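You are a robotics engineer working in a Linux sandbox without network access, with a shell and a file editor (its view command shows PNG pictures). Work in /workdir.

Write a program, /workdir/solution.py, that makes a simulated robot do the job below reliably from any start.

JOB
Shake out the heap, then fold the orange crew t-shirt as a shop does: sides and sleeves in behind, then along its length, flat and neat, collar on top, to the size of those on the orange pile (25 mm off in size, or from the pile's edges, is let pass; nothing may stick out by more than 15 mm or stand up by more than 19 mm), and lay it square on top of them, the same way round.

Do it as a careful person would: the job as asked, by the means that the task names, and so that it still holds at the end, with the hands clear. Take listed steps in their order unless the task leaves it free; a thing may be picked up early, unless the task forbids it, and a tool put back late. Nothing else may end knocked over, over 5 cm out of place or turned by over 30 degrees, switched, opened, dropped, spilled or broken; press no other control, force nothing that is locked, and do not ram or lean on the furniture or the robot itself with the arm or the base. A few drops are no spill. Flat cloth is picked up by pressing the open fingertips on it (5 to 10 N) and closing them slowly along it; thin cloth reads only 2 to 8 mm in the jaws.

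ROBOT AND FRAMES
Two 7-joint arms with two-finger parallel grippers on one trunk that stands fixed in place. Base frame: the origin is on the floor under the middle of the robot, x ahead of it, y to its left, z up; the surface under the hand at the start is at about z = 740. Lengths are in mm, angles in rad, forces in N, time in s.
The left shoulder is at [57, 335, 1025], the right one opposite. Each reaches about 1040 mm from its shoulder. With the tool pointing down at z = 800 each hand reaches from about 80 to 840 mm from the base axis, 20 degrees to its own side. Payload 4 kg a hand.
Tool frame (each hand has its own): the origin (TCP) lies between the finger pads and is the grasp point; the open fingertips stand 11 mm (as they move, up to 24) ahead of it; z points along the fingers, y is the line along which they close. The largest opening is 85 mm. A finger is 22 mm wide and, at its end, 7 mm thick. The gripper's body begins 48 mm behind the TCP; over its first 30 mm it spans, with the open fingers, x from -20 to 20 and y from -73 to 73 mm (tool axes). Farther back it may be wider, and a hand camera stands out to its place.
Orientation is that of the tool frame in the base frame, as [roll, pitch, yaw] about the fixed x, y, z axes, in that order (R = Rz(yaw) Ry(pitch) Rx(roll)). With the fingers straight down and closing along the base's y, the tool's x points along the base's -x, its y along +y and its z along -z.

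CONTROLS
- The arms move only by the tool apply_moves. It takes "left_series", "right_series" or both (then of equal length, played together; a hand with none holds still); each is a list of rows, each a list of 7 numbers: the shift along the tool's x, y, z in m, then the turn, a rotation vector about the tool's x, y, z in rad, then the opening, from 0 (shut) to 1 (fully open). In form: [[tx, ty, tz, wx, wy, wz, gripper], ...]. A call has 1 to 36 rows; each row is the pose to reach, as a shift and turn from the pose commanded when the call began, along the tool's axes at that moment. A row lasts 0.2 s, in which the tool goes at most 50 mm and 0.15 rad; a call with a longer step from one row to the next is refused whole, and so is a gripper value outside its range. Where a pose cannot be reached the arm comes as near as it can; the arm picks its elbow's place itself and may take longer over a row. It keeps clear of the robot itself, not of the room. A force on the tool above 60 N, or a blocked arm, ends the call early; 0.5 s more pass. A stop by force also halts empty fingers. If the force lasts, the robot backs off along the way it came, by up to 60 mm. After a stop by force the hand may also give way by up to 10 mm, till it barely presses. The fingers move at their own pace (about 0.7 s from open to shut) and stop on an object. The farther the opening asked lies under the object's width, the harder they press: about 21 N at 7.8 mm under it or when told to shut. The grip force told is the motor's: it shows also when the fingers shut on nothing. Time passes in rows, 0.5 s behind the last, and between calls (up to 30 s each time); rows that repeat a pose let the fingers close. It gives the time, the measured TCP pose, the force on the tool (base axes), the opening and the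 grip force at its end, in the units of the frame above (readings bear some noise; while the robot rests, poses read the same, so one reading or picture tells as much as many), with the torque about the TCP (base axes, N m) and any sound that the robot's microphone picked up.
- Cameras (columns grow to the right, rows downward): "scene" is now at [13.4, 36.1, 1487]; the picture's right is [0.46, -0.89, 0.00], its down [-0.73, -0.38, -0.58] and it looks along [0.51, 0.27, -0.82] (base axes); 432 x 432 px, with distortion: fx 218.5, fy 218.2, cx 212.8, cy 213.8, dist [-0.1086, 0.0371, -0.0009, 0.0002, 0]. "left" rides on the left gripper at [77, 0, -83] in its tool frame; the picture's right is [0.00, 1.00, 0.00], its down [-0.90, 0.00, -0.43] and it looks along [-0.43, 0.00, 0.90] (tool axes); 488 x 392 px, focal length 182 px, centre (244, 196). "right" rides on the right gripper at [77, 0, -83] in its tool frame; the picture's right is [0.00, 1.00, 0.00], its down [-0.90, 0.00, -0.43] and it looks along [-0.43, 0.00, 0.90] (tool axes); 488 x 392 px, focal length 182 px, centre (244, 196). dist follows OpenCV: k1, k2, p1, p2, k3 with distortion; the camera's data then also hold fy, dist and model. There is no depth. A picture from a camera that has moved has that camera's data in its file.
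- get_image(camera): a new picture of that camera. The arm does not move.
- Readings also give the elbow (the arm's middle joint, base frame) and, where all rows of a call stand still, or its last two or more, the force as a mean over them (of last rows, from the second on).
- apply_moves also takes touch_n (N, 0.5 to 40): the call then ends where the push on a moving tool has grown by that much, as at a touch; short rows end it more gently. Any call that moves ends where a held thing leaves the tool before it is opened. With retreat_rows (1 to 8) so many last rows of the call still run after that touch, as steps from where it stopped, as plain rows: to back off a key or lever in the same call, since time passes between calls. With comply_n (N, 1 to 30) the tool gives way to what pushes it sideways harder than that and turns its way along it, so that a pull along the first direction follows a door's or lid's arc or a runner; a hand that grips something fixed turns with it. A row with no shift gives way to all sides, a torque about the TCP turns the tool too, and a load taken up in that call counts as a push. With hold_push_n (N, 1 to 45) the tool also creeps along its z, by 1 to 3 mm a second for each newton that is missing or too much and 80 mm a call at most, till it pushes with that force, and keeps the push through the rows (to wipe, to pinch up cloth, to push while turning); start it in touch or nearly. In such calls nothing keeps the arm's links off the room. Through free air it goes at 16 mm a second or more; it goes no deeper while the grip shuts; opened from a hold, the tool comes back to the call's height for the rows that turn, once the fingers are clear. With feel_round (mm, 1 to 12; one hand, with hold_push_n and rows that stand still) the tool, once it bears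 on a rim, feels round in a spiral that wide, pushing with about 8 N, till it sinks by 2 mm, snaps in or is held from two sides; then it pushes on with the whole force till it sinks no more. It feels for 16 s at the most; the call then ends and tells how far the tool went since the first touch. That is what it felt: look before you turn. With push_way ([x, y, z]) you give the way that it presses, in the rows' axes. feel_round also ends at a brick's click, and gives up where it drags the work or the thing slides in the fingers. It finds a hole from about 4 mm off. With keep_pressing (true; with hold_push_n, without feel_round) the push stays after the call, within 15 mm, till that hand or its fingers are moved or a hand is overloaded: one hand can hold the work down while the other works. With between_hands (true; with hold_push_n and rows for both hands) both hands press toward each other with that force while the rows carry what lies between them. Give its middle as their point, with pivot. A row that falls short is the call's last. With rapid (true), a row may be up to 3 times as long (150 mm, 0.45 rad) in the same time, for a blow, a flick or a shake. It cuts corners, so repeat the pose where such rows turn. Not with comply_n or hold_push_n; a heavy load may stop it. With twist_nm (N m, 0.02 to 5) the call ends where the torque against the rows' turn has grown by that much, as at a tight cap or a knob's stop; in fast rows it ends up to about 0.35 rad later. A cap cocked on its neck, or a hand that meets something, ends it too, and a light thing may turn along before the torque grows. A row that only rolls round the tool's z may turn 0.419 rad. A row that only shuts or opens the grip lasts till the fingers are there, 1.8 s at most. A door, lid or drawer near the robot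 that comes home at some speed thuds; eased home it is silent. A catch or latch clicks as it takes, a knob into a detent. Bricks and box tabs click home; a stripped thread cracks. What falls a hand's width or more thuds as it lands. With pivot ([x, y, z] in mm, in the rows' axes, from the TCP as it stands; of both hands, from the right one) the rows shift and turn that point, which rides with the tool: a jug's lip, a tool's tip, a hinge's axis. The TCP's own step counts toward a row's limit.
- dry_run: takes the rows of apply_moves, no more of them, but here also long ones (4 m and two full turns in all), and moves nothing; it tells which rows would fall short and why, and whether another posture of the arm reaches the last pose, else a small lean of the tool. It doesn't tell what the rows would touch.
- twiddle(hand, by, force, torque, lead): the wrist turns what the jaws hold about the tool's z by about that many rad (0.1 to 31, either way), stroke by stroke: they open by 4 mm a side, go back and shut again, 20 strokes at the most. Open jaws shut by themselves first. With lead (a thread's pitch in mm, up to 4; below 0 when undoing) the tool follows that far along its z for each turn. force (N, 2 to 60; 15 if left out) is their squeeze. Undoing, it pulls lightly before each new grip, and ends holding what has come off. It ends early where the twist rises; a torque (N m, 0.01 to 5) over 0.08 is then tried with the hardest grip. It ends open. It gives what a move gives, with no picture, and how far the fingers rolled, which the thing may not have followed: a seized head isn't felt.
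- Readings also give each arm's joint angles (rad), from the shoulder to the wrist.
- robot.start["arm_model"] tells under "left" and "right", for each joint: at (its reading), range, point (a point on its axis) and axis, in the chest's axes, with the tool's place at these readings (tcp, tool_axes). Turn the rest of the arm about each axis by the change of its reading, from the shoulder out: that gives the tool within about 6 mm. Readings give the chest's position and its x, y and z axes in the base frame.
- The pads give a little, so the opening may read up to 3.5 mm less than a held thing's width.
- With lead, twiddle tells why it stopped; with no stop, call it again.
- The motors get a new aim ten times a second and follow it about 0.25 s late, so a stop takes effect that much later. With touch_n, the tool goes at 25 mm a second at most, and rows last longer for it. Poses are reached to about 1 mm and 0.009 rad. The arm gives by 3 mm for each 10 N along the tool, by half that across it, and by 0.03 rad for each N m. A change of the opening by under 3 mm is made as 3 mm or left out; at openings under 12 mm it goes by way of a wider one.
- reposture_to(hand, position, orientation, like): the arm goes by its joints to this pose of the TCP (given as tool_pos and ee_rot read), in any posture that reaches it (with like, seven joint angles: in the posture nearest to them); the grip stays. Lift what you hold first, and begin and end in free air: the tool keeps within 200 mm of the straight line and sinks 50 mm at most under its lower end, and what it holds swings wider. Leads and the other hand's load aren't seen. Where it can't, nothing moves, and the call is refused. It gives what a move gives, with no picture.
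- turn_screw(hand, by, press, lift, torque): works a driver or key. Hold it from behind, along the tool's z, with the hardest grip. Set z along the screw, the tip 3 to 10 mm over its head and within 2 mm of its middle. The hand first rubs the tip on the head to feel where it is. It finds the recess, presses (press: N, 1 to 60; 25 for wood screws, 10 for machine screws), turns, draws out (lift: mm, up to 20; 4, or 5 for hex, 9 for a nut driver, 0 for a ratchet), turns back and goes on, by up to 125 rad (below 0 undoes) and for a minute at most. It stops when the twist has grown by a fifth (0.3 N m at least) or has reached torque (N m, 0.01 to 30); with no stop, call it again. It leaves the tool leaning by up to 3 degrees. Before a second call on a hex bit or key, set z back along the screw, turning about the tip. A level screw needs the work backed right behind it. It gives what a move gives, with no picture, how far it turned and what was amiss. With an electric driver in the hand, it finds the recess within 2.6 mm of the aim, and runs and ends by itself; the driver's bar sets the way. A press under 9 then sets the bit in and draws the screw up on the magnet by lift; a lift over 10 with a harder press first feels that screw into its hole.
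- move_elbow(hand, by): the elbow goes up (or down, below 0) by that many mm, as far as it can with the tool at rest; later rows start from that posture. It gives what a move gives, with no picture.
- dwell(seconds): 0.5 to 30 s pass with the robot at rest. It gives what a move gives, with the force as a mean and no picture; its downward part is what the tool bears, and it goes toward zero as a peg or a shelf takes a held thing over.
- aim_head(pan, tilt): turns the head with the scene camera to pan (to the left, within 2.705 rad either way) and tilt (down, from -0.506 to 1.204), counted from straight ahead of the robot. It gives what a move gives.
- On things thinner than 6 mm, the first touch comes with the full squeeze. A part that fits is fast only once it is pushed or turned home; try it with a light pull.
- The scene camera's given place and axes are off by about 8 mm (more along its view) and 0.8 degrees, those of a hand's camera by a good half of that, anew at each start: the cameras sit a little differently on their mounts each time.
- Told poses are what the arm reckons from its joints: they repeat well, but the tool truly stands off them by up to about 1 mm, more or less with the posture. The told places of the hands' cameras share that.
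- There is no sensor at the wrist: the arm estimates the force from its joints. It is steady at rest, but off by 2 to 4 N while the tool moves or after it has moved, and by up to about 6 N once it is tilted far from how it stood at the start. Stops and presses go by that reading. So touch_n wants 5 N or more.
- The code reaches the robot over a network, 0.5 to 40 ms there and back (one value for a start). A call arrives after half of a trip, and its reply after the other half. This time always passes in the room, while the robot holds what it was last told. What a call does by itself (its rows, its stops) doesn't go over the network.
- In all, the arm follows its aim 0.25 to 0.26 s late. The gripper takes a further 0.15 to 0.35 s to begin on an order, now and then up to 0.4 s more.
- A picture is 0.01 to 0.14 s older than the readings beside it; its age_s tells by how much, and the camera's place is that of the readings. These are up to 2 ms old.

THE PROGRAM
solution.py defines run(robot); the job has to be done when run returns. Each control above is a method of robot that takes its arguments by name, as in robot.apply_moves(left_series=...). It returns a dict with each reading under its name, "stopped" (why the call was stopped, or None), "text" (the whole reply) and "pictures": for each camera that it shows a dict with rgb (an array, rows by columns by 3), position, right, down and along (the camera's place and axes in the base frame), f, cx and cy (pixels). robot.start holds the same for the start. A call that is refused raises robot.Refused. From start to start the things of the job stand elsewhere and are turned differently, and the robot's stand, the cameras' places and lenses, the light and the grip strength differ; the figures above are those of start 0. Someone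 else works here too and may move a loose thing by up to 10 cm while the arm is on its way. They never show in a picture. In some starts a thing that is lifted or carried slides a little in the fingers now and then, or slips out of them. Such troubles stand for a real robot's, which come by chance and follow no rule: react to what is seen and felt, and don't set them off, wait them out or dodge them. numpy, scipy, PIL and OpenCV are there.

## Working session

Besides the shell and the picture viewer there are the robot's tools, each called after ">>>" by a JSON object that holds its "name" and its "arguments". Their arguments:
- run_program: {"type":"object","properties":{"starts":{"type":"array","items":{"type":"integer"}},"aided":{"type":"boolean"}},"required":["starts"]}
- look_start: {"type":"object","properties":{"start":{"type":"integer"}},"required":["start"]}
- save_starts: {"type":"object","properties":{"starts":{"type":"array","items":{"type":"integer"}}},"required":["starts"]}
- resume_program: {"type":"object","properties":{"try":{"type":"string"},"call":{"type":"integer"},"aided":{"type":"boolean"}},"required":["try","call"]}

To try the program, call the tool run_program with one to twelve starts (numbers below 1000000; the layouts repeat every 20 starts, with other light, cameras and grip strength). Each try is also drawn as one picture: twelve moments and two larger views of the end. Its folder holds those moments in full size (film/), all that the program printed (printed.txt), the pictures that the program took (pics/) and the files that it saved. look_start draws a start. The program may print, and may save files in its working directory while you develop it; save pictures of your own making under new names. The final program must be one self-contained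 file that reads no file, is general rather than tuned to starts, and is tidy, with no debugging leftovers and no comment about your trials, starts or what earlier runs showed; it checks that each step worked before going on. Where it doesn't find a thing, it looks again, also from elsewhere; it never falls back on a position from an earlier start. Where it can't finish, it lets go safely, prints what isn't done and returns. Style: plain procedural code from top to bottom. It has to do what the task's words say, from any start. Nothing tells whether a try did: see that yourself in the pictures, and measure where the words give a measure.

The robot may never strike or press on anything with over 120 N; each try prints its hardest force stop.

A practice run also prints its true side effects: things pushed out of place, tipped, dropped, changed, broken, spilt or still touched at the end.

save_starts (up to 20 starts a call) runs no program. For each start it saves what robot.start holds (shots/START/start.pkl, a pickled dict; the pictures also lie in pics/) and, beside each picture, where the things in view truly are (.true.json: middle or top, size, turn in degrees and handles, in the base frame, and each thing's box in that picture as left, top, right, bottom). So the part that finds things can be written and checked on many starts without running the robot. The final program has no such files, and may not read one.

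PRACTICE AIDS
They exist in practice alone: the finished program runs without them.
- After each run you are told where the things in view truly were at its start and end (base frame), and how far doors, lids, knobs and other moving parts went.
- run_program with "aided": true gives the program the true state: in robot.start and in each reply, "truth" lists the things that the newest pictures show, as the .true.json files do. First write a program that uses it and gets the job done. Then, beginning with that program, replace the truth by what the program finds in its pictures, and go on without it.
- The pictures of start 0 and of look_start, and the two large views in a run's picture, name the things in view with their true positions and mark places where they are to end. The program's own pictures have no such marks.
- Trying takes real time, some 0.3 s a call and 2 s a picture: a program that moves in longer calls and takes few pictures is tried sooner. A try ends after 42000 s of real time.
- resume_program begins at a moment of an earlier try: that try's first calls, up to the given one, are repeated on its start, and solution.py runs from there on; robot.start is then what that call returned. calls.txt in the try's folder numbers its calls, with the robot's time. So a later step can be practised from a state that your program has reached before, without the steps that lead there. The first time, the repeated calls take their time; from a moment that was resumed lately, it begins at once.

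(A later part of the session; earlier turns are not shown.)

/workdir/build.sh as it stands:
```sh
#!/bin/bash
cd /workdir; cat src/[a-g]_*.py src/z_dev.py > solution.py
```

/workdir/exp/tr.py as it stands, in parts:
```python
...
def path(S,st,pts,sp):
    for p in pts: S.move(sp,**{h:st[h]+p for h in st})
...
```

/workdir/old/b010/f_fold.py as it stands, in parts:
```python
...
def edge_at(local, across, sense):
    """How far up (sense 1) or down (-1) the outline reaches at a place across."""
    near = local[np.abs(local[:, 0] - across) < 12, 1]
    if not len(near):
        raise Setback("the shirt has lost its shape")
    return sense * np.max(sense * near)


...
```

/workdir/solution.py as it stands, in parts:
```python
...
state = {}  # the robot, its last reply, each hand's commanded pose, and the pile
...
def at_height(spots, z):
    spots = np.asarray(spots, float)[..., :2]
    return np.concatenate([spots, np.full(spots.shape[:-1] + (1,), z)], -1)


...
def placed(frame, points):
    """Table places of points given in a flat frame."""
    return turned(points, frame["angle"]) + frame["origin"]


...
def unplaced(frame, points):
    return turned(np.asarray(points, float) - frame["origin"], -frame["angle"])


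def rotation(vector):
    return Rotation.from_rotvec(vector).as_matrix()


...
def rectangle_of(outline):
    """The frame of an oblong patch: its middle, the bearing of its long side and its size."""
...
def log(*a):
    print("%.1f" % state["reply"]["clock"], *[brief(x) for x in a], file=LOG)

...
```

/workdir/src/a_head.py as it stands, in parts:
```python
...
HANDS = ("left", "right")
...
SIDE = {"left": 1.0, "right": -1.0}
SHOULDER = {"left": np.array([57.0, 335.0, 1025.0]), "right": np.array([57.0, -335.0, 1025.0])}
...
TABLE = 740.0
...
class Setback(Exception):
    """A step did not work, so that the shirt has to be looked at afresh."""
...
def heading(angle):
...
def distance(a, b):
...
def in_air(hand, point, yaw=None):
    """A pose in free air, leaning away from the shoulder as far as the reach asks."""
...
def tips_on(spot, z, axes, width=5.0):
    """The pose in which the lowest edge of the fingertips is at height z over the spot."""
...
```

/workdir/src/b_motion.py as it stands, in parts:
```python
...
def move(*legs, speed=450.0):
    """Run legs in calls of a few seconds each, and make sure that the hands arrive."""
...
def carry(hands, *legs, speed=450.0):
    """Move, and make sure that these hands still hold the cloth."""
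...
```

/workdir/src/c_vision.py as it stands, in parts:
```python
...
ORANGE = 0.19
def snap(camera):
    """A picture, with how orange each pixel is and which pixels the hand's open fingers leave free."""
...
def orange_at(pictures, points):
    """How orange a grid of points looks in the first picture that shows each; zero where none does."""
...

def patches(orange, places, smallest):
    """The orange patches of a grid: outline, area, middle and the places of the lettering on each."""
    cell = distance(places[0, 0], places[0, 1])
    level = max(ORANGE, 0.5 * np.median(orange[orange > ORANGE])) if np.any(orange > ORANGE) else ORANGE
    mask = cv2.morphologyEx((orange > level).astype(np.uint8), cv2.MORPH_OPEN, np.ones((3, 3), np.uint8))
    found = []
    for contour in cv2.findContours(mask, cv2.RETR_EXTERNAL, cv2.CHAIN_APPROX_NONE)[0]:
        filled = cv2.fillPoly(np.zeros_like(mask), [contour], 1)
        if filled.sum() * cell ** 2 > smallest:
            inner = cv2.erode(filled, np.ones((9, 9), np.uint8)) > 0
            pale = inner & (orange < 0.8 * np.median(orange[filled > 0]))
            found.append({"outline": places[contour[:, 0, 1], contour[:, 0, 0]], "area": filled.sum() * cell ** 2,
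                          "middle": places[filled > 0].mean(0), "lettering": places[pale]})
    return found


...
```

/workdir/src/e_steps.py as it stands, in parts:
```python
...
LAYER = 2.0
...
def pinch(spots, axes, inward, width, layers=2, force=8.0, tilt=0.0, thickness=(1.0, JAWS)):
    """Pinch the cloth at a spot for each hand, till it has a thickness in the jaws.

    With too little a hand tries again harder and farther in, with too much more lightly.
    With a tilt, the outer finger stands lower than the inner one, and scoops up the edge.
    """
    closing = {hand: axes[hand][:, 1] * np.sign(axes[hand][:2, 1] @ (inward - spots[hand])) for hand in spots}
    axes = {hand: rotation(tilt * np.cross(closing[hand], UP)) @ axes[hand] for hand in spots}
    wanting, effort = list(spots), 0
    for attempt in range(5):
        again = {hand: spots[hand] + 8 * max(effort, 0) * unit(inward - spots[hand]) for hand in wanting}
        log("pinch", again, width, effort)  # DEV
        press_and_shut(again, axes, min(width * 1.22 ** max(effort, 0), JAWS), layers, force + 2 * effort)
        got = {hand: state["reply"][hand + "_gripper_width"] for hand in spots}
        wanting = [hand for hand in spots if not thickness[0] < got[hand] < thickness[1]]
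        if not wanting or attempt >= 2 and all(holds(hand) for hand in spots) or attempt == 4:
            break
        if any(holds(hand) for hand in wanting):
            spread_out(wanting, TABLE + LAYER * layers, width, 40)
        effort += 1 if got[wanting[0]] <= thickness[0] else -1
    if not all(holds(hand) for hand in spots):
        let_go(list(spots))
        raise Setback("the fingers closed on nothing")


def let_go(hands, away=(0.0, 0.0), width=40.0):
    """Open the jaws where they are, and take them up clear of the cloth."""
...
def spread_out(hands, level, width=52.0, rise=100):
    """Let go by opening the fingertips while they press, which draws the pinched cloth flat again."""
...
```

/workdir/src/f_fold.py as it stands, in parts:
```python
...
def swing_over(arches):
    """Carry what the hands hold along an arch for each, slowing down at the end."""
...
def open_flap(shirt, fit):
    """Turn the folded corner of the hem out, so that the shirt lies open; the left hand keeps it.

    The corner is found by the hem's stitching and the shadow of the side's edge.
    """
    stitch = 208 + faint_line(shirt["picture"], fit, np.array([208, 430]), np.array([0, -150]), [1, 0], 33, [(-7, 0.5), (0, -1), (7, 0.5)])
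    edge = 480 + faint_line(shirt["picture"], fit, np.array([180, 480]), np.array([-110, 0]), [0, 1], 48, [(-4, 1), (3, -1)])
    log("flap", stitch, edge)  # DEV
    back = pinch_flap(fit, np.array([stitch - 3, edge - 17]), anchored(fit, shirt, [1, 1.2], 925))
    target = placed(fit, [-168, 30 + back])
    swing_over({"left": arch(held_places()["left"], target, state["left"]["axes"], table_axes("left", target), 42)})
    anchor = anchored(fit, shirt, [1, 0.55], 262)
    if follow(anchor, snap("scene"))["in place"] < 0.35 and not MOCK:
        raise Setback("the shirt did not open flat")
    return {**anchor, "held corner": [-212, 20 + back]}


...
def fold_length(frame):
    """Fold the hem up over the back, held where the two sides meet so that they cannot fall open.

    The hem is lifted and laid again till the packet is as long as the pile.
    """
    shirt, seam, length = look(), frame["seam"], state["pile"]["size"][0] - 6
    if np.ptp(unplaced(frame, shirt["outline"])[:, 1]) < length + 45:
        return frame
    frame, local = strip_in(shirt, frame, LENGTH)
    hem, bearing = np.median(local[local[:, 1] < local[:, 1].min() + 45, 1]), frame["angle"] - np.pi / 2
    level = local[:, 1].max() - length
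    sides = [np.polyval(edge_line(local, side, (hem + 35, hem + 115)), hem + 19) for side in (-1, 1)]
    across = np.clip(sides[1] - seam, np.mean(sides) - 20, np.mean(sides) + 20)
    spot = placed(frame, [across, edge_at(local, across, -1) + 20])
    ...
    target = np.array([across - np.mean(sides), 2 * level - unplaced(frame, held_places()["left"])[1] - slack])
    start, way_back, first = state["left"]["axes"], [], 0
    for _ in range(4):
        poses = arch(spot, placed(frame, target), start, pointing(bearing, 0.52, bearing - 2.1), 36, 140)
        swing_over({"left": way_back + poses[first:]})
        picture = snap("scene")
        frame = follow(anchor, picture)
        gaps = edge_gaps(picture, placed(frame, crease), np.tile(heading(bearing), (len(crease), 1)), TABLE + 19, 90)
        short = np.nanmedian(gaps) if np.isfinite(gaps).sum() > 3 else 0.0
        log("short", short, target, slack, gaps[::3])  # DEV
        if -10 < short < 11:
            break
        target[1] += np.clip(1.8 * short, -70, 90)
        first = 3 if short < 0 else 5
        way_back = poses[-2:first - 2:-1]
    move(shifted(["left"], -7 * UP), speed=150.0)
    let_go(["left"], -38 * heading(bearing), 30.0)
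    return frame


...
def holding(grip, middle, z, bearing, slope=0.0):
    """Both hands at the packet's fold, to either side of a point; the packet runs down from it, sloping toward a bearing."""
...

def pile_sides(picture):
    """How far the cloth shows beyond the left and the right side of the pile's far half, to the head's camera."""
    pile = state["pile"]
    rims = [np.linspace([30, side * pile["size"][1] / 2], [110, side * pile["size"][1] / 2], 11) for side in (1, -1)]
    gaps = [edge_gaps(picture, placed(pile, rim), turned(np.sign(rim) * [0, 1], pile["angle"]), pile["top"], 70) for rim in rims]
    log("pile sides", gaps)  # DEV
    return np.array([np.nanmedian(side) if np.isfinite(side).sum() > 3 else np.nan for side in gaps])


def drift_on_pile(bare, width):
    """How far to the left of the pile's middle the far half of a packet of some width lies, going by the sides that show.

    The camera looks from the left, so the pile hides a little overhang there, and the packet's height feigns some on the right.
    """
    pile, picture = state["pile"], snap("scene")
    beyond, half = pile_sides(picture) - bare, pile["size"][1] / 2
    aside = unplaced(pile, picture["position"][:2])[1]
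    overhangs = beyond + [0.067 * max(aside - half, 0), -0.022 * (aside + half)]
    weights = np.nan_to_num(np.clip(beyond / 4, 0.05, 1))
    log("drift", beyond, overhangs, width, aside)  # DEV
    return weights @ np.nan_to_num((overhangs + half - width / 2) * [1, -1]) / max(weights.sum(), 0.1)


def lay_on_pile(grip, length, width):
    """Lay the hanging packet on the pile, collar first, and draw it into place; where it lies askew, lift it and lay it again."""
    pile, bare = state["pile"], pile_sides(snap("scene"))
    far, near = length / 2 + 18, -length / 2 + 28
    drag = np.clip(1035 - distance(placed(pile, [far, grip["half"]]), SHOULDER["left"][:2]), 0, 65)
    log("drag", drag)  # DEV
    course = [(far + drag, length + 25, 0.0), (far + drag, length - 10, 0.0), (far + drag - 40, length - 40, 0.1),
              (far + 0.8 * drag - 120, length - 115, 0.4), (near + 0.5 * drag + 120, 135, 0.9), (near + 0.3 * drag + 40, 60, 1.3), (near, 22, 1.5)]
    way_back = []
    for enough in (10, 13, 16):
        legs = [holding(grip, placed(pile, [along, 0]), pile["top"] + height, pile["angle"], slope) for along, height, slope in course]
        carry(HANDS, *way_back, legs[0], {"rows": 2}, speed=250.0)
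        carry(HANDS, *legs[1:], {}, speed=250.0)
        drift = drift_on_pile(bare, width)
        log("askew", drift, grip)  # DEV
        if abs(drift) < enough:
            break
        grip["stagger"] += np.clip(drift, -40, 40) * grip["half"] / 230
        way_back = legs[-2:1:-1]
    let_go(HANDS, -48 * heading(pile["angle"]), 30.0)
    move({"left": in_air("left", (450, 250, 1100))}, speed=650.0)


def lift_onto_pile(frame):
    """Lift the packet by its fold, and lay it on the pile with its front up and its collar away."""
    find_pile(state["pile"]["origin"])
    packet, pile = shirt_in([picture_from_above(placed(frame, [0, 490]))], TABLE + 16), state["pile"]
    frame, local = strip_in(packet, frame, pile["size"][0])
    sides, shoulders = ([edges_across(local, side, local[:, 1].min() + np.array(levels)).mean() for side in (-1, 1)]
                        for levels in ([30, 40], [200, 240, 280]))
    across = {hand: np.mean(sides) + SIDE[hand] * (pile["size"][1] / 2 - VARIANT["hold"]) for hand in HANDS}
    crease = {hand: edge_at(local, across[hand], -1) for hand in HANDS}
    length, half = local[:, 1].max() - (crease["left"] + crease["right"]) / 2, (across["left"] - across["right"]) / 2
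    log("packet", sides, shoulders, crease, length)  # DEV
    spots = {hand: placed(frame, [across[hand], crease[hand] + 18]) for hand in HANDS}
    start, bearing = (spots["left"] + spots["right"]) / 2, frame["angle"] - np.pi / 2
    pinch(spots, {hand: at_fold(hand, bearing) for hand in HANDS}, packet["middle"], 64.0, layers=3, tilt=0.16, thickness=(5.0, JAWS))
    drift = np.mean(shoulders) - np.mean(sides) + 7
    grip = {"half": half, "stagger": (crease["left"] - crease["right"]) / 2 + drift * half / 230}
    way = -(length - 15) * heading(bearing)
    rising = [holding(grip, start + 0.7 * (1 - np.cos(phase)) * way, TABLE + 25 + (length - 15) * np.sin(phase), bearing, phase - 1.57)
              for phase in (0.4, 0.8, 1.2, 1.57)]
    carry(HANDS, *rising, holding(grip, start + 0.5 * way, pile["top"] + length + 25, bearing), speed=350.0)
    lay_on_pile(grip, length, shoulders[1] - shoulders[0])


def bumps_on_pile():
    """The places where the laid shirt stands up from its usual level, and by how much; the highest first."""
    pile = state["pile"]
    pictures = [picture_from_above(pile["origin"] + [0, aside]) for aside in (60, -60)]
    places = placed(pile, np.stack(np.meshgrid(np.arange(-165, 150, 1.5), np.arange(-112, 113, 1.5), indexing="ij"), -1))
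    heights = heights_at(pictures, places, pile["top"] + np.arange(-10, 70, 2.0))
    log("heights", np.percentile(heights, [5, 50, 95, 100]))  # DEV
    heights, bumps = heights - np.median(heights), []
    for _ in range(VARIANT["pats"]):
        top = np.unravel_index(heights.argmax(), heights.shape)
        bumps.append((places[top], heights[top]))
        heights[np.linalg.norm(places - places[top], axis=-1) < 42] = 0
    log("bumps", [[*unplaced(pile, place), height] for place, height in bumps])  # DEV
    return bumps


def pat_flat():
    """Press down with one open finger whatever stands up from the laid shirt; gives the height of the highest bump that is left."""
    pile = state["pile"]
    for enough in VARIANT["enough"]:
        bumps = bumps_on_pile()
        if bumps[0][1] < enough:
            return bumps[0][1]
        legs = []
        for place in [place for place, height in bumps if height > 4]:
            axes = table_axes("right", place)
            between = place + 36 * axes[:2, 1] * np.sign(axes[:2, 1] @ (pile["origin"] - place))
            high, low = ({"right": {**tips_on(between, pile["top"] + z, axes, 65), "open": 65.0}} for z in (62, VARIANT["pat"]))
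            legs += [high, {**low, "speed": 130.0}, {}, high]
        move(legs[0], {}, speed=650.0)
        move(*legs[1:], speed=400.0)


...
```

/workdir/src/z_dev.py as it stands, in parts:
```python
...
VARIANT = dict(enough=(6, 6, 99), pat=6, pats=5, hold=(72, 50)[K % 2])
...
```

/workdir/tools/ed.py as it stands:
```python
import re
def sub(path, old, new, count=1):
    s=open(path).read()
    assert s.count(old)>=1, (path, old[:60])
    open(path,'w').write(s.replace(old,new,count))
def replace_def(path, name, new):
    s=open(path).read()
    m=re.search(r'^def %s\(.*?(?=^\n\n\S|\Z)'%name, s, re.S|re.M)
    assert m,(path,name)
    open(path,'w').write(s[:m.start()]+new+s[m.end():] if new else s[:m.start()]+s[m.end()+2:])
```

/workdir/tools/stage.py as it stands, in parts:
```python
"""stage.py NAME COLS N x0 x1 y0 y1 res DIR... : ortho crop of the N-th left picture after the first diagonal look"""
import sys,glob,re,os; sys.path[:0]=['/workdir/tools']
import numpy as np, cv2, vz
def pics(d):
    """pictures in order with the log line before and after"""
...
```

```bash
cd /workdir && cat > tools/driftt.py <<'EOF'
"""driftt.py DIRS: row-count drift measure against truth"""
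import sys,re,glob,json,os,cv2,numpy as np
ds=[os.path.abspath(d) for d in sys.argv[1:]]; os.chdir('/tmp/w1'); sys.path[:0]=['/workdir','/workdir/tools']
import solution as S, fitv
from stage import pics
for d in ds:
    P=pics(d); sc=[(f,w,l) for f,w,l in P if 'scene' in f]; L=open(d+'/log.txt').read()
    if ' drag ' not in L: continue
    v=list(map(float,re.findall(r' pile \{origin=\[(.*?),(.*?)\] angle=(\S+) size=\[(.*?),(.*?)\]',L)[-1])); pile=S.state['pile']={'origin':np.array(v[:2]),'angle':v[2],'size':np.array(v[3:]),'top':779}
    ch=np.array(eval(re.search(r' head (\[.*?\])',L)[1]),float)
    sh=eval(re.findall(r' packet \S+ (\S+)',L)[-1]); width=sh[1]-sh[0]
    ks=[k for k,(f,w,l) in enumerate(sc) if re.match('lift_onto_pile|lay_on',w)]
    def load(k):
        p=fitv.load(sc[k][0],'scene'); p['position']=p['position']+8*ch[:3]
        for a in ('right','down','along'): p[a]=S.rotation(0.012*ch[3:])@p[a]
        return p
    bare=S.pile_sides(load(ks[0]))
    for k in ks[1:]:
        p=load(k); S.snap=lambda c:p; rec=[]; S.log=lambda *a: rec.append(a)
        dr=S.drift_on_pile(bare,width)
        l=sc[k][2]; t=''
        if 'corners=' in l:
            c=np.array(eval(re.search(r' corners=(\[\[.*?\]\])',l)[1]),float); c=S.unplaced(pile,c[:,:2]); c=c[np.lexsort((c[:,1]<0,c[:,0]>0))]
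            at=lambda n,f: n[1]+(f[1]-n[1])*(100-n[0])/(f[0]-n[0])
            t='true far %4.0f %4.0f mid %4.0f | at100 %4.0f %4.0f mid %4.0f'%(c[2,1],c[3,1],(c[2,1]+c[3,1])/2,at(c[0],c[2]),at(c[1],c[3]),(at(c[0],c[2])+at(c[1],c[3]))/2)
        a=[r for r in rec if r[0]=='drift'][0]
        print(d[-3:],'beyond',a[1].round(),'edges',(a[2]+v[4]/2).round(),'W',width,'drift %4.0f'%dr,t)
EOF
python3 - <<'EOF'
import sys; sys.path[:0]=['/workdir/tools']
from ed import *
F='/workdir/src/f_fold.py'
replace_def(F,'pile_sides','''def pile_sides(picture):
    """How broad the orange is to the head's camera, in rows across the left and the right side of the pile's far half."""
    pile = state["pile"]
    places = np.stack(np.meshgrid(np.arange(40, 131, 5.0), np.arange(100, 200, 1.0), indexing="ij"), -1)
    orange = np.array([orange_at([picture], at_height(placed(pile, places * [1, side]), pile["top"])) for side in (1, -1)])
    return np.sum(orange > orange_level(orange), axis=2)
''')
sub(F,'''    beyond, half = pile_sides(picture) - bare, pile["size"][1] / 2
''','''    beyond, half = np.percentile(pile_sides(picture) - bare, 75, axis=1), pile["size"][1] / 2
''')
sub(F,'''    weights = np.nan_to_num(np.clip(beyond / 4, 0.05, 1))
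''','''    weights = np.clip(beyond / 4, 0.05, 1)
''')
sub(F,'''    return weights @ np.nan_to_num((overhangs + half - width / 2) * [1, -1]) / max(weights.sum(), 0.1)
''','''    return weights @ ((overhangs + half - width / 2) * [1, -1]) / weights.sum()
''')
C='/workdir/src/c_vision.py'
sub(C,'''def patches(orange, places, smallest):''','''def orange_level(orange):
    """The level that parts cloth from its surroundings."""
    return max(ORANGE, 0.5 * np.median(orange[orange > ORANGE])) if np.any(orange > ORANGE) else ORANGE


def patches(orange, places, smallest):''')
sub(C,'''    level = max(ORANGE, 0.5 * np.median(orange[orange > ORANGE])) if np.any(orange > ORANGE) else ORANGE
    mask = cv2.morphologyEx((orange > level).astype(np.uint8)''','''    mask = cv2.morphologyEx((orange > orange_level(orange)).astype(np.uint8)''')
EOF
./build.sh; mkdir -p /tmp/w1; python3 tools/driftt.py runs/019_start???
```

```text
228 beyond [-5. 18.] edges [143. 142.] W 273 drift   -5 true far  141 -148 mid   -4 | at100  135 -144 mid   -5
229 beyond [ 0. 22.] edges [149. 144.] W 253 drift  -16 true far  134 -154 mid  -10 | at100  131 -146 mid   -8
229 beyond [ 1. 22.] edges [150. 144.] W 253 drift   -9 true far  144 -154 mid   -5 | at100  140 -147 mid   -3
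229 beyond [ 7. 15.] edges [156. 137.] W 253 drift    9 true far  159 -136 mid   12 | at100  154 -132 mid   11
230 beyond [-0.  1.] edges [133. 130.] W 273 drift    5 true far  110 -127 mid   -8 | at100  111 -126 mid   -7
231 beyond [32. 10.] edges [181. 136.] W 278 drift   22 true far  172 -129 mid   22 | at100  165 -129 mid   18
231 beyond [37. 28.] edges [186. 154.] W 278 drift   16 true far  171 -141 mid   15 | at100  163 -138 mid   13
231 beyond [38. 34.] edges [186. 161.] W 278 drift   13 true far  164 -152 mid    6 | at100  156 -147 mid    5
232 beyond [23. -0.] edges [160. 131.] W 282 drift   19 true far  157 -117 mid   20 | at100  149 -121 mid   14
232 beyond [26.  4.] edges [163. 136.] W 282 drift   14 true far  157 -129 mid   14 | at100  149 -130 mid    9
233 beyond [10.  8.] edges [165. 132.] W 270 drift   17 true far  156 -115 mid   20 | at100  153 -119 mid   17
234 beyond [17.  2.] edges [153. 132.] W 266 drift   15 true far  129 -140 mid   -6 | at100  127 -136 mid   -4
235 beyond [21. 17.] edges [166. 149.] W 272 drift    9 true far  168 -120 mid   24 | at100  164 -121 mid   21
235 beyond [30. 14.] edges [175. 146.] W 272 drift   14 true far  174 -113 mid   30 | at100  169 -115 mid   27
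236 beyond [-1.  2.] edges [133. 129.] W 258 drift    1 true far  131 -128 mid    2 | at100  129 -126 mid    1
237 beyond [21. 15.] edges [171. 136.] W 258 drift   17 true far  166 -134 mid   16 | at100  159 -132 mid   14
237 beyond [16. 19.] edges [165. 140.] W 258 drift   13 true far  163 -132 mid   16 | at100  155 -130 mid   13
239 beyond [57.  0.] edges [201. 124.] W 268 drift   64 true far  232  -61 mid   86 | at100  212  -83 mid   64
```

```bash
cd /workdir && cat > /tmp/par.py <<'EOF'
import sys,re,glob,json,os,cv2,numpy as np
ds=sorted(glob.glob('/workdir/runs/01[4-9]_start???')); os.chdir('/tmp/w1'); sys.path[:0]=['/workdir','/workdir/tools']
import solution as S, fitv
from stage import pics
out=[]
for d in ds:
    try: P=pics(d)
    except Exception as e: continue
    fs=[f for f,w,l in P if 'right' in f][:2]
    R=[]
    for f in fs:
        p=fitv.load(f,'right')
        found=S.patches(S.orange_at([p],S.at_height(S.GRID,772)),S.GRID,40000)
        if not found: break
        r=S.rectangle_of(min(found,key=lambda q:q['middle'][1])['outline']); R.append((np.array(p['position']),r))
    if len(R)<2 or abs(R[1][0][2]-1230)>5: continue
    b=(R[1][0]-R[0][0])[:2]
    if np.linalg.norm(b)<60: continue
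    s=1-(R[1][1]['origin']-R[0][1]['origin'])@b/(b@b)
    print(d[-12:],'base',b.round(),'s %.3f'%s,'size',R[0][1]['size'].round(),R[1][1]['size'].round(),'corr',(R[1][1]['size']/s).round())
    out.append(np.r_[R[1][1]['size'],R[1][1]['size']/s])
print(np.mean(out,0),np.std(out,0))
EOF
python3 /tmp/par.py
```

```text
014_start160 base [-31.  65.] s 0.994 size [351. 271.] [350. 270.] corr [352. 272.]
014_start163 base [  1. -68.] s 0.987 size [348. 273.] [348. 271.] corr [352. 274.]
014_start166 base [-104.   60.] s 0.975 size [355. 271.] [352. 272.] corr [361. 279.]
014_start167 base [-48. -47.] s 0.982 size [346. 269.] [346. 269.] corr [352. 274.]
014_start168 base [62. 47.] s 0.955 size [348. 271.] [351. 272.] corr [367. 285.]
014_start169 base [ -5. -67.] s 0.993 size [350. 273.] [349. 271.] corr [352. 273.]
014_start170 base [-72.  72.] s 0.997 size [357. 274.] [356. 275.] corr [357. 276.]
014_start171 base [  8. -71.] s 0.993 size [352. 274.] [351. 272.] corr [354. 274.]
015_start172 base [100.  52.] s 0.875 size [317. 267.] [348. 270.] corr [398. 308.]
015_start173 base [ 50. -70.] s 0.990 size [351. 274.] [350. 271.] corr [354. 274.]
015_start174 base [-55.  64.] s 0.973 size [348. 267.] [347. 267.] corr [357. 275.]
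015_start175 base [-92.  48.] s 0.995 size [362. 277.] [358. 279.] corr [360. 280.]
015_start178 base [-71.  38.] s 0.992 size [356. 273.] [355. 274.] corr [358. 276.]
015_start180 base [-42.  66.] s 0.989 size [353. 273.] [351. 274.] corr [355. 277.]
015_start182 base [ 32. -51.] s 1.008 size [360. 281.] [360. 279.] corr [357. 277.]
015_start183 base [-11. -69.] s 1.003 size [355. 278.] [352. 275.] corr [350. 274.]
016_start186 base [-112.   64.] s 0.992 size [363. 278.] [359. 278.] corr [362. 280.]
016_start187 base [-52. -40.] s 0.987 size [353. 275.] [352. 274.] corr [357. 277.]
016_start188 base [53. 54.] s 0.958 size [342. 264.] [343. 265.] corr [358. 276.]
016_start189 base [-10. -64.] s 1.006 size [354. 276.] [353. 275.] corr [351. 273.]
016_start190 base [-79.  68.] s 0.991 size [357. 273.] [354. 274.] corr [358. 276.]
016_start195 base [-89.  47.] s 0.978 size [350. 270.] [349. 271.] corr [357. 277.]
016_start196 base [-66.   8.] s 0.990 size [355. 274.] [355. 274.] corr [359. 277.]
016_start198 base [-73.  37.] s 0.973 size [350. 269.] [350. 270.] corr [359. 278.]
017_start200 base [-31.  63.] s 0.976 size [347. 267.] [345. 268.] corr [354. 274.]
017_start202 base [ 32. -54.] s 0.979 size [347. 270.] [349. 269.] corr [356. 275.]
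017_start203 base [-11. -61.] s 0.992 size [356. 277.] [355. 276.] corr [358. 278.]
017_start206 base [-104.   58.] s 0.982 size [356. 271.] [352. 272.] corr [359. 277.]
017_start207 base [-42. -55.] s 0.988 size [351. 273.] [350. 271.] corr [354. 275.]
017_start208 base [60. 50.] s 0.973 size [351. 273.] [353. 274.] corr [363. 281.]
017_start209 base [-10. -62.] s 1.000 size [350. 274.] [353. 272.] corr [353. 272.]
017_start210 base [-74.  65.] s 0.998 size [358. 274.] [356. 275.] corr [357. 275.]
017_start211 base [ -3. -61.] s 0.982 size [348. 273.] [348. 270.] corr [354. 276.]
018_start212 base [104.  56.] s 0.866 size [316. 271.] [353. 273.] corr [407. 316.]
018_start213 base [ 52. -66.] s 0.989 size [348. 273.] [347. 270.] corr [351. 273.]
018_start214 base [-55.  56.] s 0.966 size [350. 269.] [349. 269.] corr [361. 279.]
018_start215 base [-90.  53.] s 0.992 size [353. 271.] [351. 273.] corr [354. 275.]
018_start216 base [-72.   3.] s 1.001 size [356. 276.] [356. 275.] corr [355. 275.]
018_start218 base [-69.  33.] s 0.974 size [350. 269.] [349. 269.] corr [358. 276.]
018_start226 base [-111.   67.] s 0.971 size [358. 273.] [351. 273.] corr [362. 281.]
018_start227 base [-43. -52.] s 0.965 size [347. 269.] [344. 267.] corr [357. 277.]
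019_start228 base [58. 54.] s 0.959 size [344. 269.] [348. 269.] corr [363. 281.]
019_start229 base [  0. -63.] s 0.970 size [345. 269.] [345. 267.] corr [355. 275.]
019_start230 base [-78.  69.] s 0.971 size [349. 267.] [347. 268.] corr [358. 276.]
019_start231 base [  6. -64.] s 0.993 size [350. 274.] [349. 272.] corr [352. 274.]
019_start232 base [108.  62.] s 0.862 size [309. 273.] [353. 274.] corr [409. 317.]
019_start233 base [ 53. -71.] s 0.987 size [352. 275.] [350. 272.] corr [355. 276.]
019_start234 base [-40.  68.] s 0.997 size [352. 271.] [351. 272.] corr [352. 273.]
019_start235 base [-94.  45.] s 1.003 size [362. 278.] [359. 279.] corr [358. 278.]
019_start236 base [-71.   7.] s 0.967 size [346. 267.] [345. 266.] corr [356. 275.]
019_start238 base [-74.  33.] s 0.989 size [354. 273.] [352. 274.] corr [356. 277.]
[350.96559657 272.00809301 359.28556763 278.45311191] [ 3.89609905  3.22664973 11.93932611  9.23573375]
```

```bash
cd /workdir && grep -E " (FIT|crease|faint|flap|pinch|drawn|follow|SETBACK|hang|span|depth) " runs/019_start238/log.txt | cut -c1-260; echo; grep -h " drawn " runs/019_start*/log.txt | cut -c1-220; echo; sed -n '/ hem /,/ packet /p' runs/019_start239/log.txt | grep -v " pic " | cut -c1-170
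```

```text
8.9 FIT {score=340 origin=[987,335] angle=2.20 ink=0.00 face=None area=40 neck=0.00 sh=[0.00,0.19] sl=[0.00,0.64] side=[0.00,0.00] hem=[0.00,0.00]}
10.7 pinch {right=[390,121]} 50 0
20.7 hang right 641
26.7 pinch {left=[571,296]} 50 0
38.6 span 627 720 720
41.4 depth 438
54.5 FIT {score=1125 origin=[923,255] angle=1.71 ink=0.00 face=None area=203 neck=0.71 sh=[0.93,0.84] sl=[0.12,0.75] side=[0.00,0.93] hem=[0.00,0.40]}
54.5 crease [-0.97,252] 13 2.11 [-241,565]
54.5 faint 4.57 3.65
54.5 faint 6.62 3.06
54.5 flap 216 484
54.5 pinch [431,400] 0 0
63.8 pinch [441,372] 24 1
68.8 drawn 3.60 [2.51,2.88,-0.90,-0.80,-0.30,-0.80,-0.08,0.76,-0.67,-0.86,-1.59,-0.09,-1.49,-1.16,-0.26,0.33,0.07,0.62,0.37] [-0.67,-0.64,0.29,0.04,0.21,0.03,0.11,0.72,0.36,0.77,0.25,0.52,0.15,0.45,0.54,0.56,0.21,0.16,0.12]
72.2 follow [7.15,-13,0.18] 12 49 144
72.2 SETBACK the shirt did not open flat
80.2 hang right 633
85.7 pinch {left=[581,245]} 50 0
97.8 span 595 720 719
100.3 depth 442
112.1 FIT {score=1237 origin=[938,241] angle=1.67 ink=0.00 face=None area=202 neck=0.93 sh=[0.77,0.93] sl=[0.11,0.92] side=[0.00,0.75] hem=[0.00,0.27]}
112.1 crease [-1.03,272] 18 2.94 [-246,569]
112.1 faint 3.14 2.71
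112.1 faint 1.51 2.32
112.1 flap 240 489
112.1 pinch [444,428] 0 0
117.2 pinch [450,423] 0 1
123.1 pinch [459,394] 24 2
128.3 drawn 6.30 [-2.36,-2.89,-3.62,-8,-7.99,-7.09,-6.66,-5.85,-6.64,-5.06,-4.21,-3.97,-3.90,-3.14,-2.73,-2.78,-1.60,-2.19,-0.52,0.49] [nan,nan,nan,nan,nan,nan,nan,nan,nan,nan,nan,nan,nan,nan,nan,nan,nan,nan,42,40]
131.3 pinch [449,380] 48 0
137.0 drawn 4.00 [0.00,0.00,0.00,0.00,0.00,0.00,0.00,0.00,0.00,0.00,0.00,0.00,0.00,0.00,0.00,0.00,-43,-41,-37,-34] [nan,nan,nan,nan,nan,nan,nan,nan,nan,nan,nan,nan,nan,nan,nan,nan,nan,nan,nan,nan]
140.4 follow [0.00,0.00,0.00] 0.00 40 144
140.4 SETBACK the shirt did not open flat

68.6 drawn 2.80 [3.62,4.62,0.03,-0.05,-0.20,0.04,1.55,0.59,1.50,0.80,1.59,1.24,1.01,0.55,0.39] [1.02,0.57,0.54,0.47,0.70,0.34,0.56,0.23,-0.11,-0.01,0.33,0.53,0.53,0.22,0.30]
70.6 drawn 2.90 [0.00,0.00,0.00,0.00,0.00,0.00,0.00,0.00,0.00,-0.04,-0.06,1.07,-0.70,0.60,0.34,-0.20,-0.02] [nan,nan,nan,nan,nan,nan,nan,nan,nan,nan,nan,0.36,0.56,0.37,0.01,0.06,-0.10]
65.6 drawn 2.40 [-2.65,0.25,1.37,0.17,0.56,0.88,1.33,1.07,0.31,-0.63,1.88,1.57,-0.13,1.10,2.16,0.20,0.66,0.26] [0.09,0.47,nan,nan,nan,0.42,0.33,0.48,0.38,0.27,0.56,0.51,0.77,0.30,0.37,0.07,0.42,0.31]
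62.6 drawn 2.00 [1.27,1.30,1.24,-2.49,-0.72,-1.01,-1.30,-1.08,-0.70,-0.97,-0.86,-0.32,0.17,-0.27,-0.45,-0.21,-0.03,0.38,0.21] [0.16,nan,nan,nan,nan,nan,0.26,0.20,0.14,0.16,-0.06,0.09,-0.00,-0.02,-0.20,-0.06,0.02,0.08,0.2
72.3 drawn 2.40 [0.00,0.00,0.00,0.00,0.00,0.00,0.00,0.00,0.00,0.00,-0.24,0.18,0.48,0.18,0.29,0.78,-0.25,-0.68] [nan,nan,nan,nan,nan,nan,nan,nan,nan,nan,nan,nan,0.24,0.09,-0.06,0.06,0.08,-0.05]
68.7 drawn 2.80 [-1.04,-0.86,1.68,-0.87,-0.17,0.65,0.48,0.33,-0.80,-1.46,0.51,0.61,0.18,0.41,0.13,-0.38,0.17,0.11,-1.13] [nan,nan,nan,nan,nan,nan,nan,nan,nan,nan,nan,0.06,-0.15,-0.25,-0.61,-0.63,-0.48,-0.46,-0.45]
68.7 drawn 2.40 [0.75,0.55,-1.09,-0.60,0.42,-0.43,0.46,-0.98,-0.70,1.00,-1.76,-0.81,-1.15,-0.57,0.64,-0.26,-1.09,-0.95] [nan,nan,nan,nan,0.34,0.06,-0.08,0.05,-0.03,-0.35,-0.36,-0.30,0.02,-0.55,-0.30,0.13,0.00,-0.26]
63.3 drawn 3.50 [-0.31,1.03,0.99,-1.84,-1.72,-1.62,-1.07,0.10,-0.91,-1.73,-0.87,0.43,0.85,1.06,0.12,-0.49,-0.33,-0.34,-0.92] [2.29,1.55,0.36,0.55,0.29,0.26,-0.00,0.20,0.50,0.39,0.57,0.87,0.58,0.70,0.47,0.04,0.17,0.55,0.3
68.6 drawn 2.80 [3.67,3.36,0.79,0.69,0.65,0.66,0.76,0.91,-0.08,-0.51,-1.25,-1.79,-1.78,-0.96,0.21,-0.04,0.73,0.89,0.25] [1.05,0.79,0.01,-0.07,0.11,0.22,0.38,0.27,0.03,0.03,0.09,0.19,0.58,0.44,0.29,0.28,0.13,-0.12,0.32]
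71.0 drawn 2.90 [-1.10,-1.34,1.17,-3.11,-1.81,-1.37,-1.39,-2.11,-1.74,-0.69,-0.25,-0.30,-0.83,1.79,1.22,2.21,0.94,0.42,1.54] [0.69,0.94,0.45,0.72,0.83,0.77,0.79,0.51,0.56,0.55,0.70,0.35,0.38,0.53,0.59,1.23,0.49,0.74,0.31
68.8 drawn 3.60 [2.51,2.88,-0.90,-0.80,-0.30,-0.80,-0.08,0.76,-0.67,-0.86,-1.59,-0.09,-1.49,-1.16,-0.26,0.33,0.07,0.62,0.37] [-0.67,-0.64,0.29,0.04,0.21,0.03,0.11,0.72,0.36,0.77,0.25,0.52,0.15,0.45,0.54,0.56,0.21,0.16,0.
128.3 drawn 6.30 [-2.36,-2.89,-3.62,-8,-7.99,-7.09,-6.66,-5.85,-6.64,-5.06,-4.21,-3.97,-3.90,-3.14,-2.73,-2.78,-1.60,-2.19,-0.52,0.49] [nan,nan,nan,nan,nan,nan,nan,nan,nan,nan,nan,nan,nan,nan,nan,nan,nan,nan,42,40]
137.0 drawn 4.00 [0.00,0.00,0.00,0.00,0.00,0.00,0.00,0.00,0.00,0.00,0.00,0.00,0.00,0.00,0.00,0.00,-43,-41,-37,-34] [nan,nan,nan,nan,nan,nan,nan,nan,nan,nan,nan,nan,nan,nan,nan,nan,nan,nan,nan,nan]
64.8 drawn 2.30 [-2.63,-0.16,-3.44,-1.73,-2.97,-0.77,-1.39,-1.68,-0.95,-1.88,-1.94,0.49,-0.31,-0.02,0.04,-0.33,-0.21,-0.85] [-0.02,0.36,-0.03,-0.05,-0.09,0.14,0.04,0.43,0.28,0.16,-0.12,0.12,0.00,0.11,0.01,-0.15,0.21,-0.1

97.7 hem -2.08 [-94,111] 344 99 12
97.7 pinch {left=[903,262]} 74 0
101.8   . press_and_shut<pinch 9 | l [896,266,762] F[0, 0, 3] w73.7 lag5 q[0.0, 1.4, -0.4, 0.5, 0.7, 0.9, -0.5] | r [420,-340,1200] F[2, 2, -1] w84.7 lag1 q[0.1, 0.1, 0.2
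103.8   . press_and_shut<pinch 2 | l [893,263,770] F[-1, 0, 6] w1.9 lag5 q[0.0, 1.3, -0.4, 0.6, 0.7, 0.9, -0.5]  t5654
105.2   . press_and_shut<pinch 4 | l [892,265,789] F[1, 2, -1] w1.9 lag5 q[0.0, 1.3, -0.4, 0.5, 0.6, 0.9, -0.5]  t5716
106.0   . spread_out<pinch 1 | l [892,264,770] F[-2, 0, 1] w1.9 lag5 q[0.0, 1.3, -0.4, 0.6, 0.7, 0.9, -0.5]  t5756
108.0   . spread_out<pinch 3 | l [893,264,806] F[-2, 0, -2] w74.1 lag5 q[0.0, 1.3, -0.4, 0.5, 0.6, 1.0, -0.5]  t5833
108.0 pinch {left=[895,261]} 74 1
109.3   . press_and_shut<pinch 4 | l [890,264,759] F[1, -1, 5] w85.5 lag4 q[0.0, 1.3, -0.4, 0.6, 0.6, 0.9, -0.5] | r [420,-340,1200] F[2, 1, -1] w84.7 lag1 q[0.1, 0.1, 0.
110.8   . press_and_shut<pinch 2 | l [885,264,767] F[-1, 0, 4] w53.2 lag5 q[0.0, 1.3, -0.4, 0.6, 0.7, 0.9, -0.5]  t5941
112.6   . press_and_shut<pinch 4 | l [884,263,788] F[-3, 1, -1] w9.9 lag4 q[0.0, 1.3, -0.4, 0.6, 0.6, 0.9, -0.5]  t6027
115.6   . swing_over<fold_length 12 | l [373,188,798] F[-1, -1, 0] w3.4 lag5 q[-0.6, 0.9, -0.8, 2.1, 0.2, 0.6, -0.4]  t6161
115.6 follow [-0.06,2.80,0.20] 69 86 92
115.6 short 72 [3.04,556] 110 [nan,nan,53,72,76,89,nan,nan,nan,nan]
118.7   . swing_over<fold_length 12 | l [283,178,798] F[-1, -1, 2] w3.4 lag5 q[-0.6, 0.8, -0.8, 2.4, 0.1, 0.3, -0.4]  t6312
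118.7 follow [-3.55,2.22,0.08] 58 72 92
118.7 short 15 [3.04,646] 110 [-6.36,-1.46,6.03,12,21,48,76,nan,nan,80]
121.7   . swing_over<fold_length 12 | l [254,173,798] F[-1, 0, 2] w3.4 lag5 q[-0.5, 0.8, -0.8, 2.5, 0.1, 0.2, -0.4]  t6470
121.7 follow [-12,1.45,0.01] 46 59 92
121.7 short 13 [3.04,673] 110 [-16,-13,-11,-1.51,9,40,75,nan,86,50]
124.7   . swing_over<fold_length 12 | l [233,171,811] F[0, 0, -1] w3.4 lag16 q[-0.5, 0.7, -0.9, 2.5, 0.1, 0.2, -0.5]  t6628
125.9   . swing_over<fold_length 2 | l [233,170,810] F[-1, -1, 0] w3.4 lag15 q[-0.6, 0.7, -1.0, 2.5, 0.4, 0.2, -0.8]  t6687
125.9 follow [-13,0.65,-0.09] 31 45 92
125.9 short 15 [3.04,696] 110 [-28,-22,-20,-10,-4.58,25,69,86,62,36]
127.7   . fold_length<persist 1 | l [234,169,804] F[-1, 1, 0] w3.4 lag1 q[-0.6, 0.8, -1.0, 2.5, 0.8, 0.2, -1.2]  t6777
129.2   . let_go<fold_length 4 | l [234,169,804] F[-2, 1, -1] w29.6 lag107 q[-0.6, 0.8, -1.0, 2.5, 0.8, 0.2, -1.2]  t6853
131.6   . let_go<fold_length 4 | l [196,164,903] F[0, -1, -1] w29.6 lag1 q[-0.9, 0.9, -1.8, 2.5, 0.7, 0.8, -1.6]  t6931
134.2   . picture_from_above<find_pile 6 | l [480,660,1150] F[0, 0, 0] w85.1 lag1 q[-1.2, 0.9, -1.9, 1.1, 1.2, 1.9, -0.7] | r [496,-218,1136] F[3, 0, -1] w84.7 lag1 q[0.3
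134.2 pile {origin=[589,-218] angle=0.08 size=[343,266] top=779}
136.8   . picture_from_above<lift_onto_pile 5 | l [480,660,1151] F[0, 1, 0] w85.1 lag1 q[-1.2, 0.9, -1.9, 1.1, 1.2, 1.9, -0.7] | r [329,150,1137] F[0, 0, 0] w84.7 lag1 q[
136.8 strip [[-92,-144,-137,-137,-135,-127,-119],[-6.65,92,126,133,136,139,135]] 291 683
136.8 packet [-87,-10] [-132,136] {left=367 right=349} 325
```

```bash
cd /workdir && python3 - <<'EOF'
import sys; sys.path[:0]=['/workdir/tools']
from ed import *
F='/workdir/src/f_fold.py'
sub(F,'''["in place"] < 0.35 and''','''["in place"] < 0.12 and''')
sub(F,'''state["pile"]["size"][0] - 6''','''state["pile"]["size"][0] + 2''')
sub(F,'''        short = np.nanmedian(gaps) if np.isfinite(gaps).sum() > 3 else 0.0
        log("short", short, target, slack, gaps[::3])  # DEV
        if -10 < short < 11:
            break
''','''        least, short, most = np.nanpercentile(gaps, [15, 50, 85]) if np.isfinite(gaps).sum() > 3 else np.zeros(3)
        log("short", short, target, slack, gaps[::3])  # DEV
        if short > 50 or most - least > 50:
            swing_over({"left": poses[-2::-1] + [tips_on(spot, TABLE + 25, start)]})
            spread_out(["left"], TABLE + LAYER * 3, 74.0)
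            raise Setback("only a part of the hem came along")
        if abs(short) < 8:
            break
''')
replace_def(F,'lay_on_pile','''def lay_on_pile(grip, length, width):
    """Lay the hanging packet on the pile, collar first, and draw it into place; where it lies askew, lift it and lay it again."""
    pile, bare = state["pile"], pile_sides(snap("scene"))
    far, near = length / 2 + 18, -length / 2 + 21
    drag = np.clip(1035 - distance(placed(pile, [far, grip["half"]]), SHOULDER["left"][:2]), 0, 65)
    log("drag", drag)  # DEV
    course = [(far + drag, length + 25, 0.0), (far + drag, length - 10, 0.0), (far + drag - 40, length - 40, 0.1),
              (far + 0.8 * drag - 120, length - 115, 0.4), (near + 0.5 * drag + 120, 135, 0.9), (near + 0.3 * drag + 40, 60, 1.3), (near, 22, 1.5)]
    way_back, turn = [], 0.0
    for enough in (14, 18, 22):
        legs = [holding(grip, placed(pile, [along, turn * (along - near)]), pile["top"] + height, pile["angle"] + turn / 2, slope)
                for along, height, slope in course]
        carry(HANDS, *way_back, legs[0], {"rows": 2}, speed=250.0)
        carry(HANDS, *legs[1:], {}, speed=250.0)
        drift = drift_on_pile(bare, width)
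        log("askew", drift, grip, turn)  # DEV
        if abs(drift) < enough:
            break
        turn -= np.clip(drift, -40, 40) / 260
        way_back = legs[-2:1:-1]
    let_go(HANDS, -48 * heading(pile["angle"]), 30.0)
    move({"left": in_air("left", (450, 250, 1100))}, speed=650.0)
''')
sub(F,'''    across = {hand: np.mean(sides) + SIDE[hand] * (pile["size"][1] / 2 - VARIANT["hold"]) for hand in HANDS}
    crease = {hand: edge_at(local, across[hand], -1) for hand in HANDS}
    length, half = local[:, 1].max() - (crease["left"] + crease["right"]) / 2, (across["left"] - across["right"]) / 2
    log("packet", sides, shoulders, crease, length)  # DEV
''','''    width = shoulders[1] - shoulders[0]
    half = np.clip(64 + 0.5 * (pile["size"][1] + 2 - width), 61, 74)  # hands that stand farther apart let the sides open out more
    across = {hand: np.mean(sides) + SIDE[hand] * half for hand in HANDS}
    crease = {hand: edge_at(local, across[hand], -1) for hand in HANDS}
    length = local[:, 1].max() - (crease["left"] + crease["right"]) / 2
    log("packet", sides, shoulders, crease, length)  # DEV
    if sides[1] - sides[0] < width - 80 or abs(crease["left"] - crease["right"]) > 45:
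        raise Setback("the fold is crooked")
''')
sub(F,'''    lay_on_pile(grip, length, shoulders[1] - shoulders[0])''','''    lay_on_pile(grip, length, width)''')
sub(F,'''range(VARIANT["pats"])''','''range(5)''')
sub(F,'''    for enough in VARIANT["enough"]:
        bumps = bumps_on_pile()
        if bumps[0][1] < enough:
            return bumps[0][1]
''','''    for enough in (0, 6, np.inf):
        bumps = bumps_on_pile()
        if bumps[0][1] < enough:
            return bumps[0][1]
''')
sub(F,'''VARIANT["pat"]''','''6''')
EOF
grep -n "VARIANT" src/*.py; for d in runs/019_start???; do echo "== $d"; grep -E " (heights|bumps) " $d/log.txt | cut -c1-200; done
```

```text
src/z_dev.py:8:VARIANT = dict(enough=(6, 6, 99), pat=6, pats=5, hold=(72, 50)[K % 2])
== runs/019_start228
153.1 heights [786,803,811,811]
153.1 bumps [[24,75,8],[66,78,8],[62,-28,8],[106,66,6.03],[-31,111,6.01]]
164.9 heights [785,801,805,807]
164.9 bumps [[-136,-112,5.95],[-115,111,5.95],[-78,92,4.20],[-160,-77,3.95],[24,-52,3.95]]
== runs/019_start229
169.0 heights [785,793,800,803]
169.0 bumps [[88,17,10],[76,58,7.83],[-84,112,5.89],[54,-7.00,5.53],[-49,88,4.58]]
184.2 heights [781,790,795,797]
184.2 bumps [[-165,80,6.52],[36,-112,6.52],[76,-100,6.45],[-165,-40,4.52],[85,18,4.52]]
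200.1 heights [783,793,796,797]
200.1 bumps [[-126,-112,4.18],[70,17,4.18],[-68,-53,4.18],[-89,-92,2.20],[87,56,2.18]]
== runs/019_start230
146.8 heights [773,797,810,813]
146.8 bumps [[48,-9,16],[7.50,3.50,14],[72,-43,12],[18,-39,10],[60,32,9]]
158.2 heights [776,795,803,805]
158.2 bumps [[-165,112,10],[0.00,-11,8],[75,95,8],[40,0.50,7.95],[114,111,6.39]]
172.7 heights [774,794,801,803]
172.7 bumps [[-165,112,9],[0.00,-11,9],[39,5.00,8],[-165,-112,7.00],[57,80,7.00]]
== runs/019_start231
156.2 heights [789,799,809,811]
156.2 bumps [[72,-68,12],[-22,112,10],[30,-73,10],[-4.50,-97,8],[-65,110,8]]
168.4 heights [789,800,806,809]
168.4 bumps [[-144,111,9],[59,-61,7.41],[93,-85,7.38],[-110,88,5.52],[-84,-112,5.41]]
181.9 heights [788,798,803,805]
181.9 bumps [[65,-66,6.97],[94,-95,5.43],[23,-63,4.97],[-65,-112,4.97],[-56,111,4.97]]
== runs/019_start232
162.7 heights [794,805,817,821]
162.7 bumps [[74,-1.00,16],[102,31,12],[97,-36,11],[36,-21,11],[37,21,9]]
175.7 heights [792,804,811,813]
175.7 bumps [[-15,112,9],[69,0.50,9],[-56,100,5.69],[99,31,5.49],[28,-12,5.01]]
188.5 heights [789,802,808,811]
188.5 bumps [[69,2.00,9],[-165,109,6.76],[-123,112,6.76],[-98,-112,4.76],[-55,-110,4.76]]
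== runs/019_start233
154.2 heights [788,803,817,817]
154.2 bumps [[36,35,14],[48,76,14],[70,112,13],[60,0.50,13],[25,112,12]]
168.4 heights [787,802,809,809]
168.4 bumps [[-36,65,7.27],[31,95,7.27],[66,71,7.26],[6.00,60,6.73],[-12,100,5.33]]
179.7 heights [791,803,809,809]
179.7 bumps [[47,111,6.00],[63,68,6.00],[42,26,6.00],[-165,50,4.00],[-165,93,4.00]]
== runs/019_start234
156.1 heights [795,808,815,815]
156.1 bumps [[34,111,7.22],[86,-72,7.22],[77,112,7.15],[123,-91,5.78],[-70,112,5.22]]
169.8 heights [793,807,813,815]
169.8 bumps [[91,-73,7.86],[-18,-40,5.86],[6.00,-5.50,5.86],[51,-61,5.85],[-126,110,3.86]]
180.0 heights [795,805,811,813]
180.0 bumps [[96,-74,7.56],[-126,112,7.56],[-92,87,5.56],[-138,-112,5.56],[57,-91,4.91]]
== runs/019_start235
148.1 heights [799,812,821,823]
148.1 bumps [[42,-35,11],[45,6.50,9],[38,-112,9],[10,-64,9],[146,-112,7.25]]
161.5 heights [794,807,811,813]
161.5 bumps [[39,-112,6.26],[81,-112,4.26],[-165,-112,4.26],[-165,47,4.26],[-56,-112,4.26]]
174.6 heights [797,808,813,815]
174.6 bumps [[31,-112,6.53],[30,-70,4.53],[-165,-112,4.53],[-42,-112,4.53],[41,-28,4.53]]
== runs/019_start236
150.1 heights [778,793,803,807]
150.1 bumps [[-165,111,14],[-125,100,12],[-7.50,-18,10],[7.50,111,10],[51,86,10]]
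163.4 heights [777,791,799,801]
163.4 bumps [[-3.00,-18,10],[32,6.50,9],[-138,112,7.94],[-96,112,7.94],[35,-37,7.84]]
175.8 heights [778,791,797,801]
175.8 bumps [[-165,111,10],[-4.50,-10,8],[-126,95,7.03],[-24,-48,6.00],[-165,-112,6.00]]
== runs/019_start237
159.9 heights [779,789,801,803]
159.9 bumps [[46,-40,14],[81,-64,13],[7.50,-24,11],[84,-20,10],[22,-74,10]]
172.2 heights [776,787,795,797]
172.2 bumps [[-69,112,10],[34,-38,7.93],[-111,112,7.93],[90,-112,7.93],[74,-55,7.93]]
186.1 heights [779,789,796,797]
186.1 bumps [[4.50,-28,7.72],[39,-52,7.72],[44,-10,6.92],[69,-82,5.72],[-165,-112,5.72]]
== runs/019_start238
== runs/019_start239
172.1 heights [770,798,815,819]
172.1 bumps [[-132,0.50,21],[-108,35,19],[-156,-34,17],[-132,70,15],[-6.00,112,15]]
183.6 heights [772,789,803,807]
183.6 bumps [[89,-112,18],[-12,112,16],[30,112,14],[-51,95,14],[-90,112,12]]
196.4 heights [773,791,801,807]
196.4 bumps [[61,-112,16],[96,-88,13],[-9,112,12],[148,60,10],[-104,70,10]]
```

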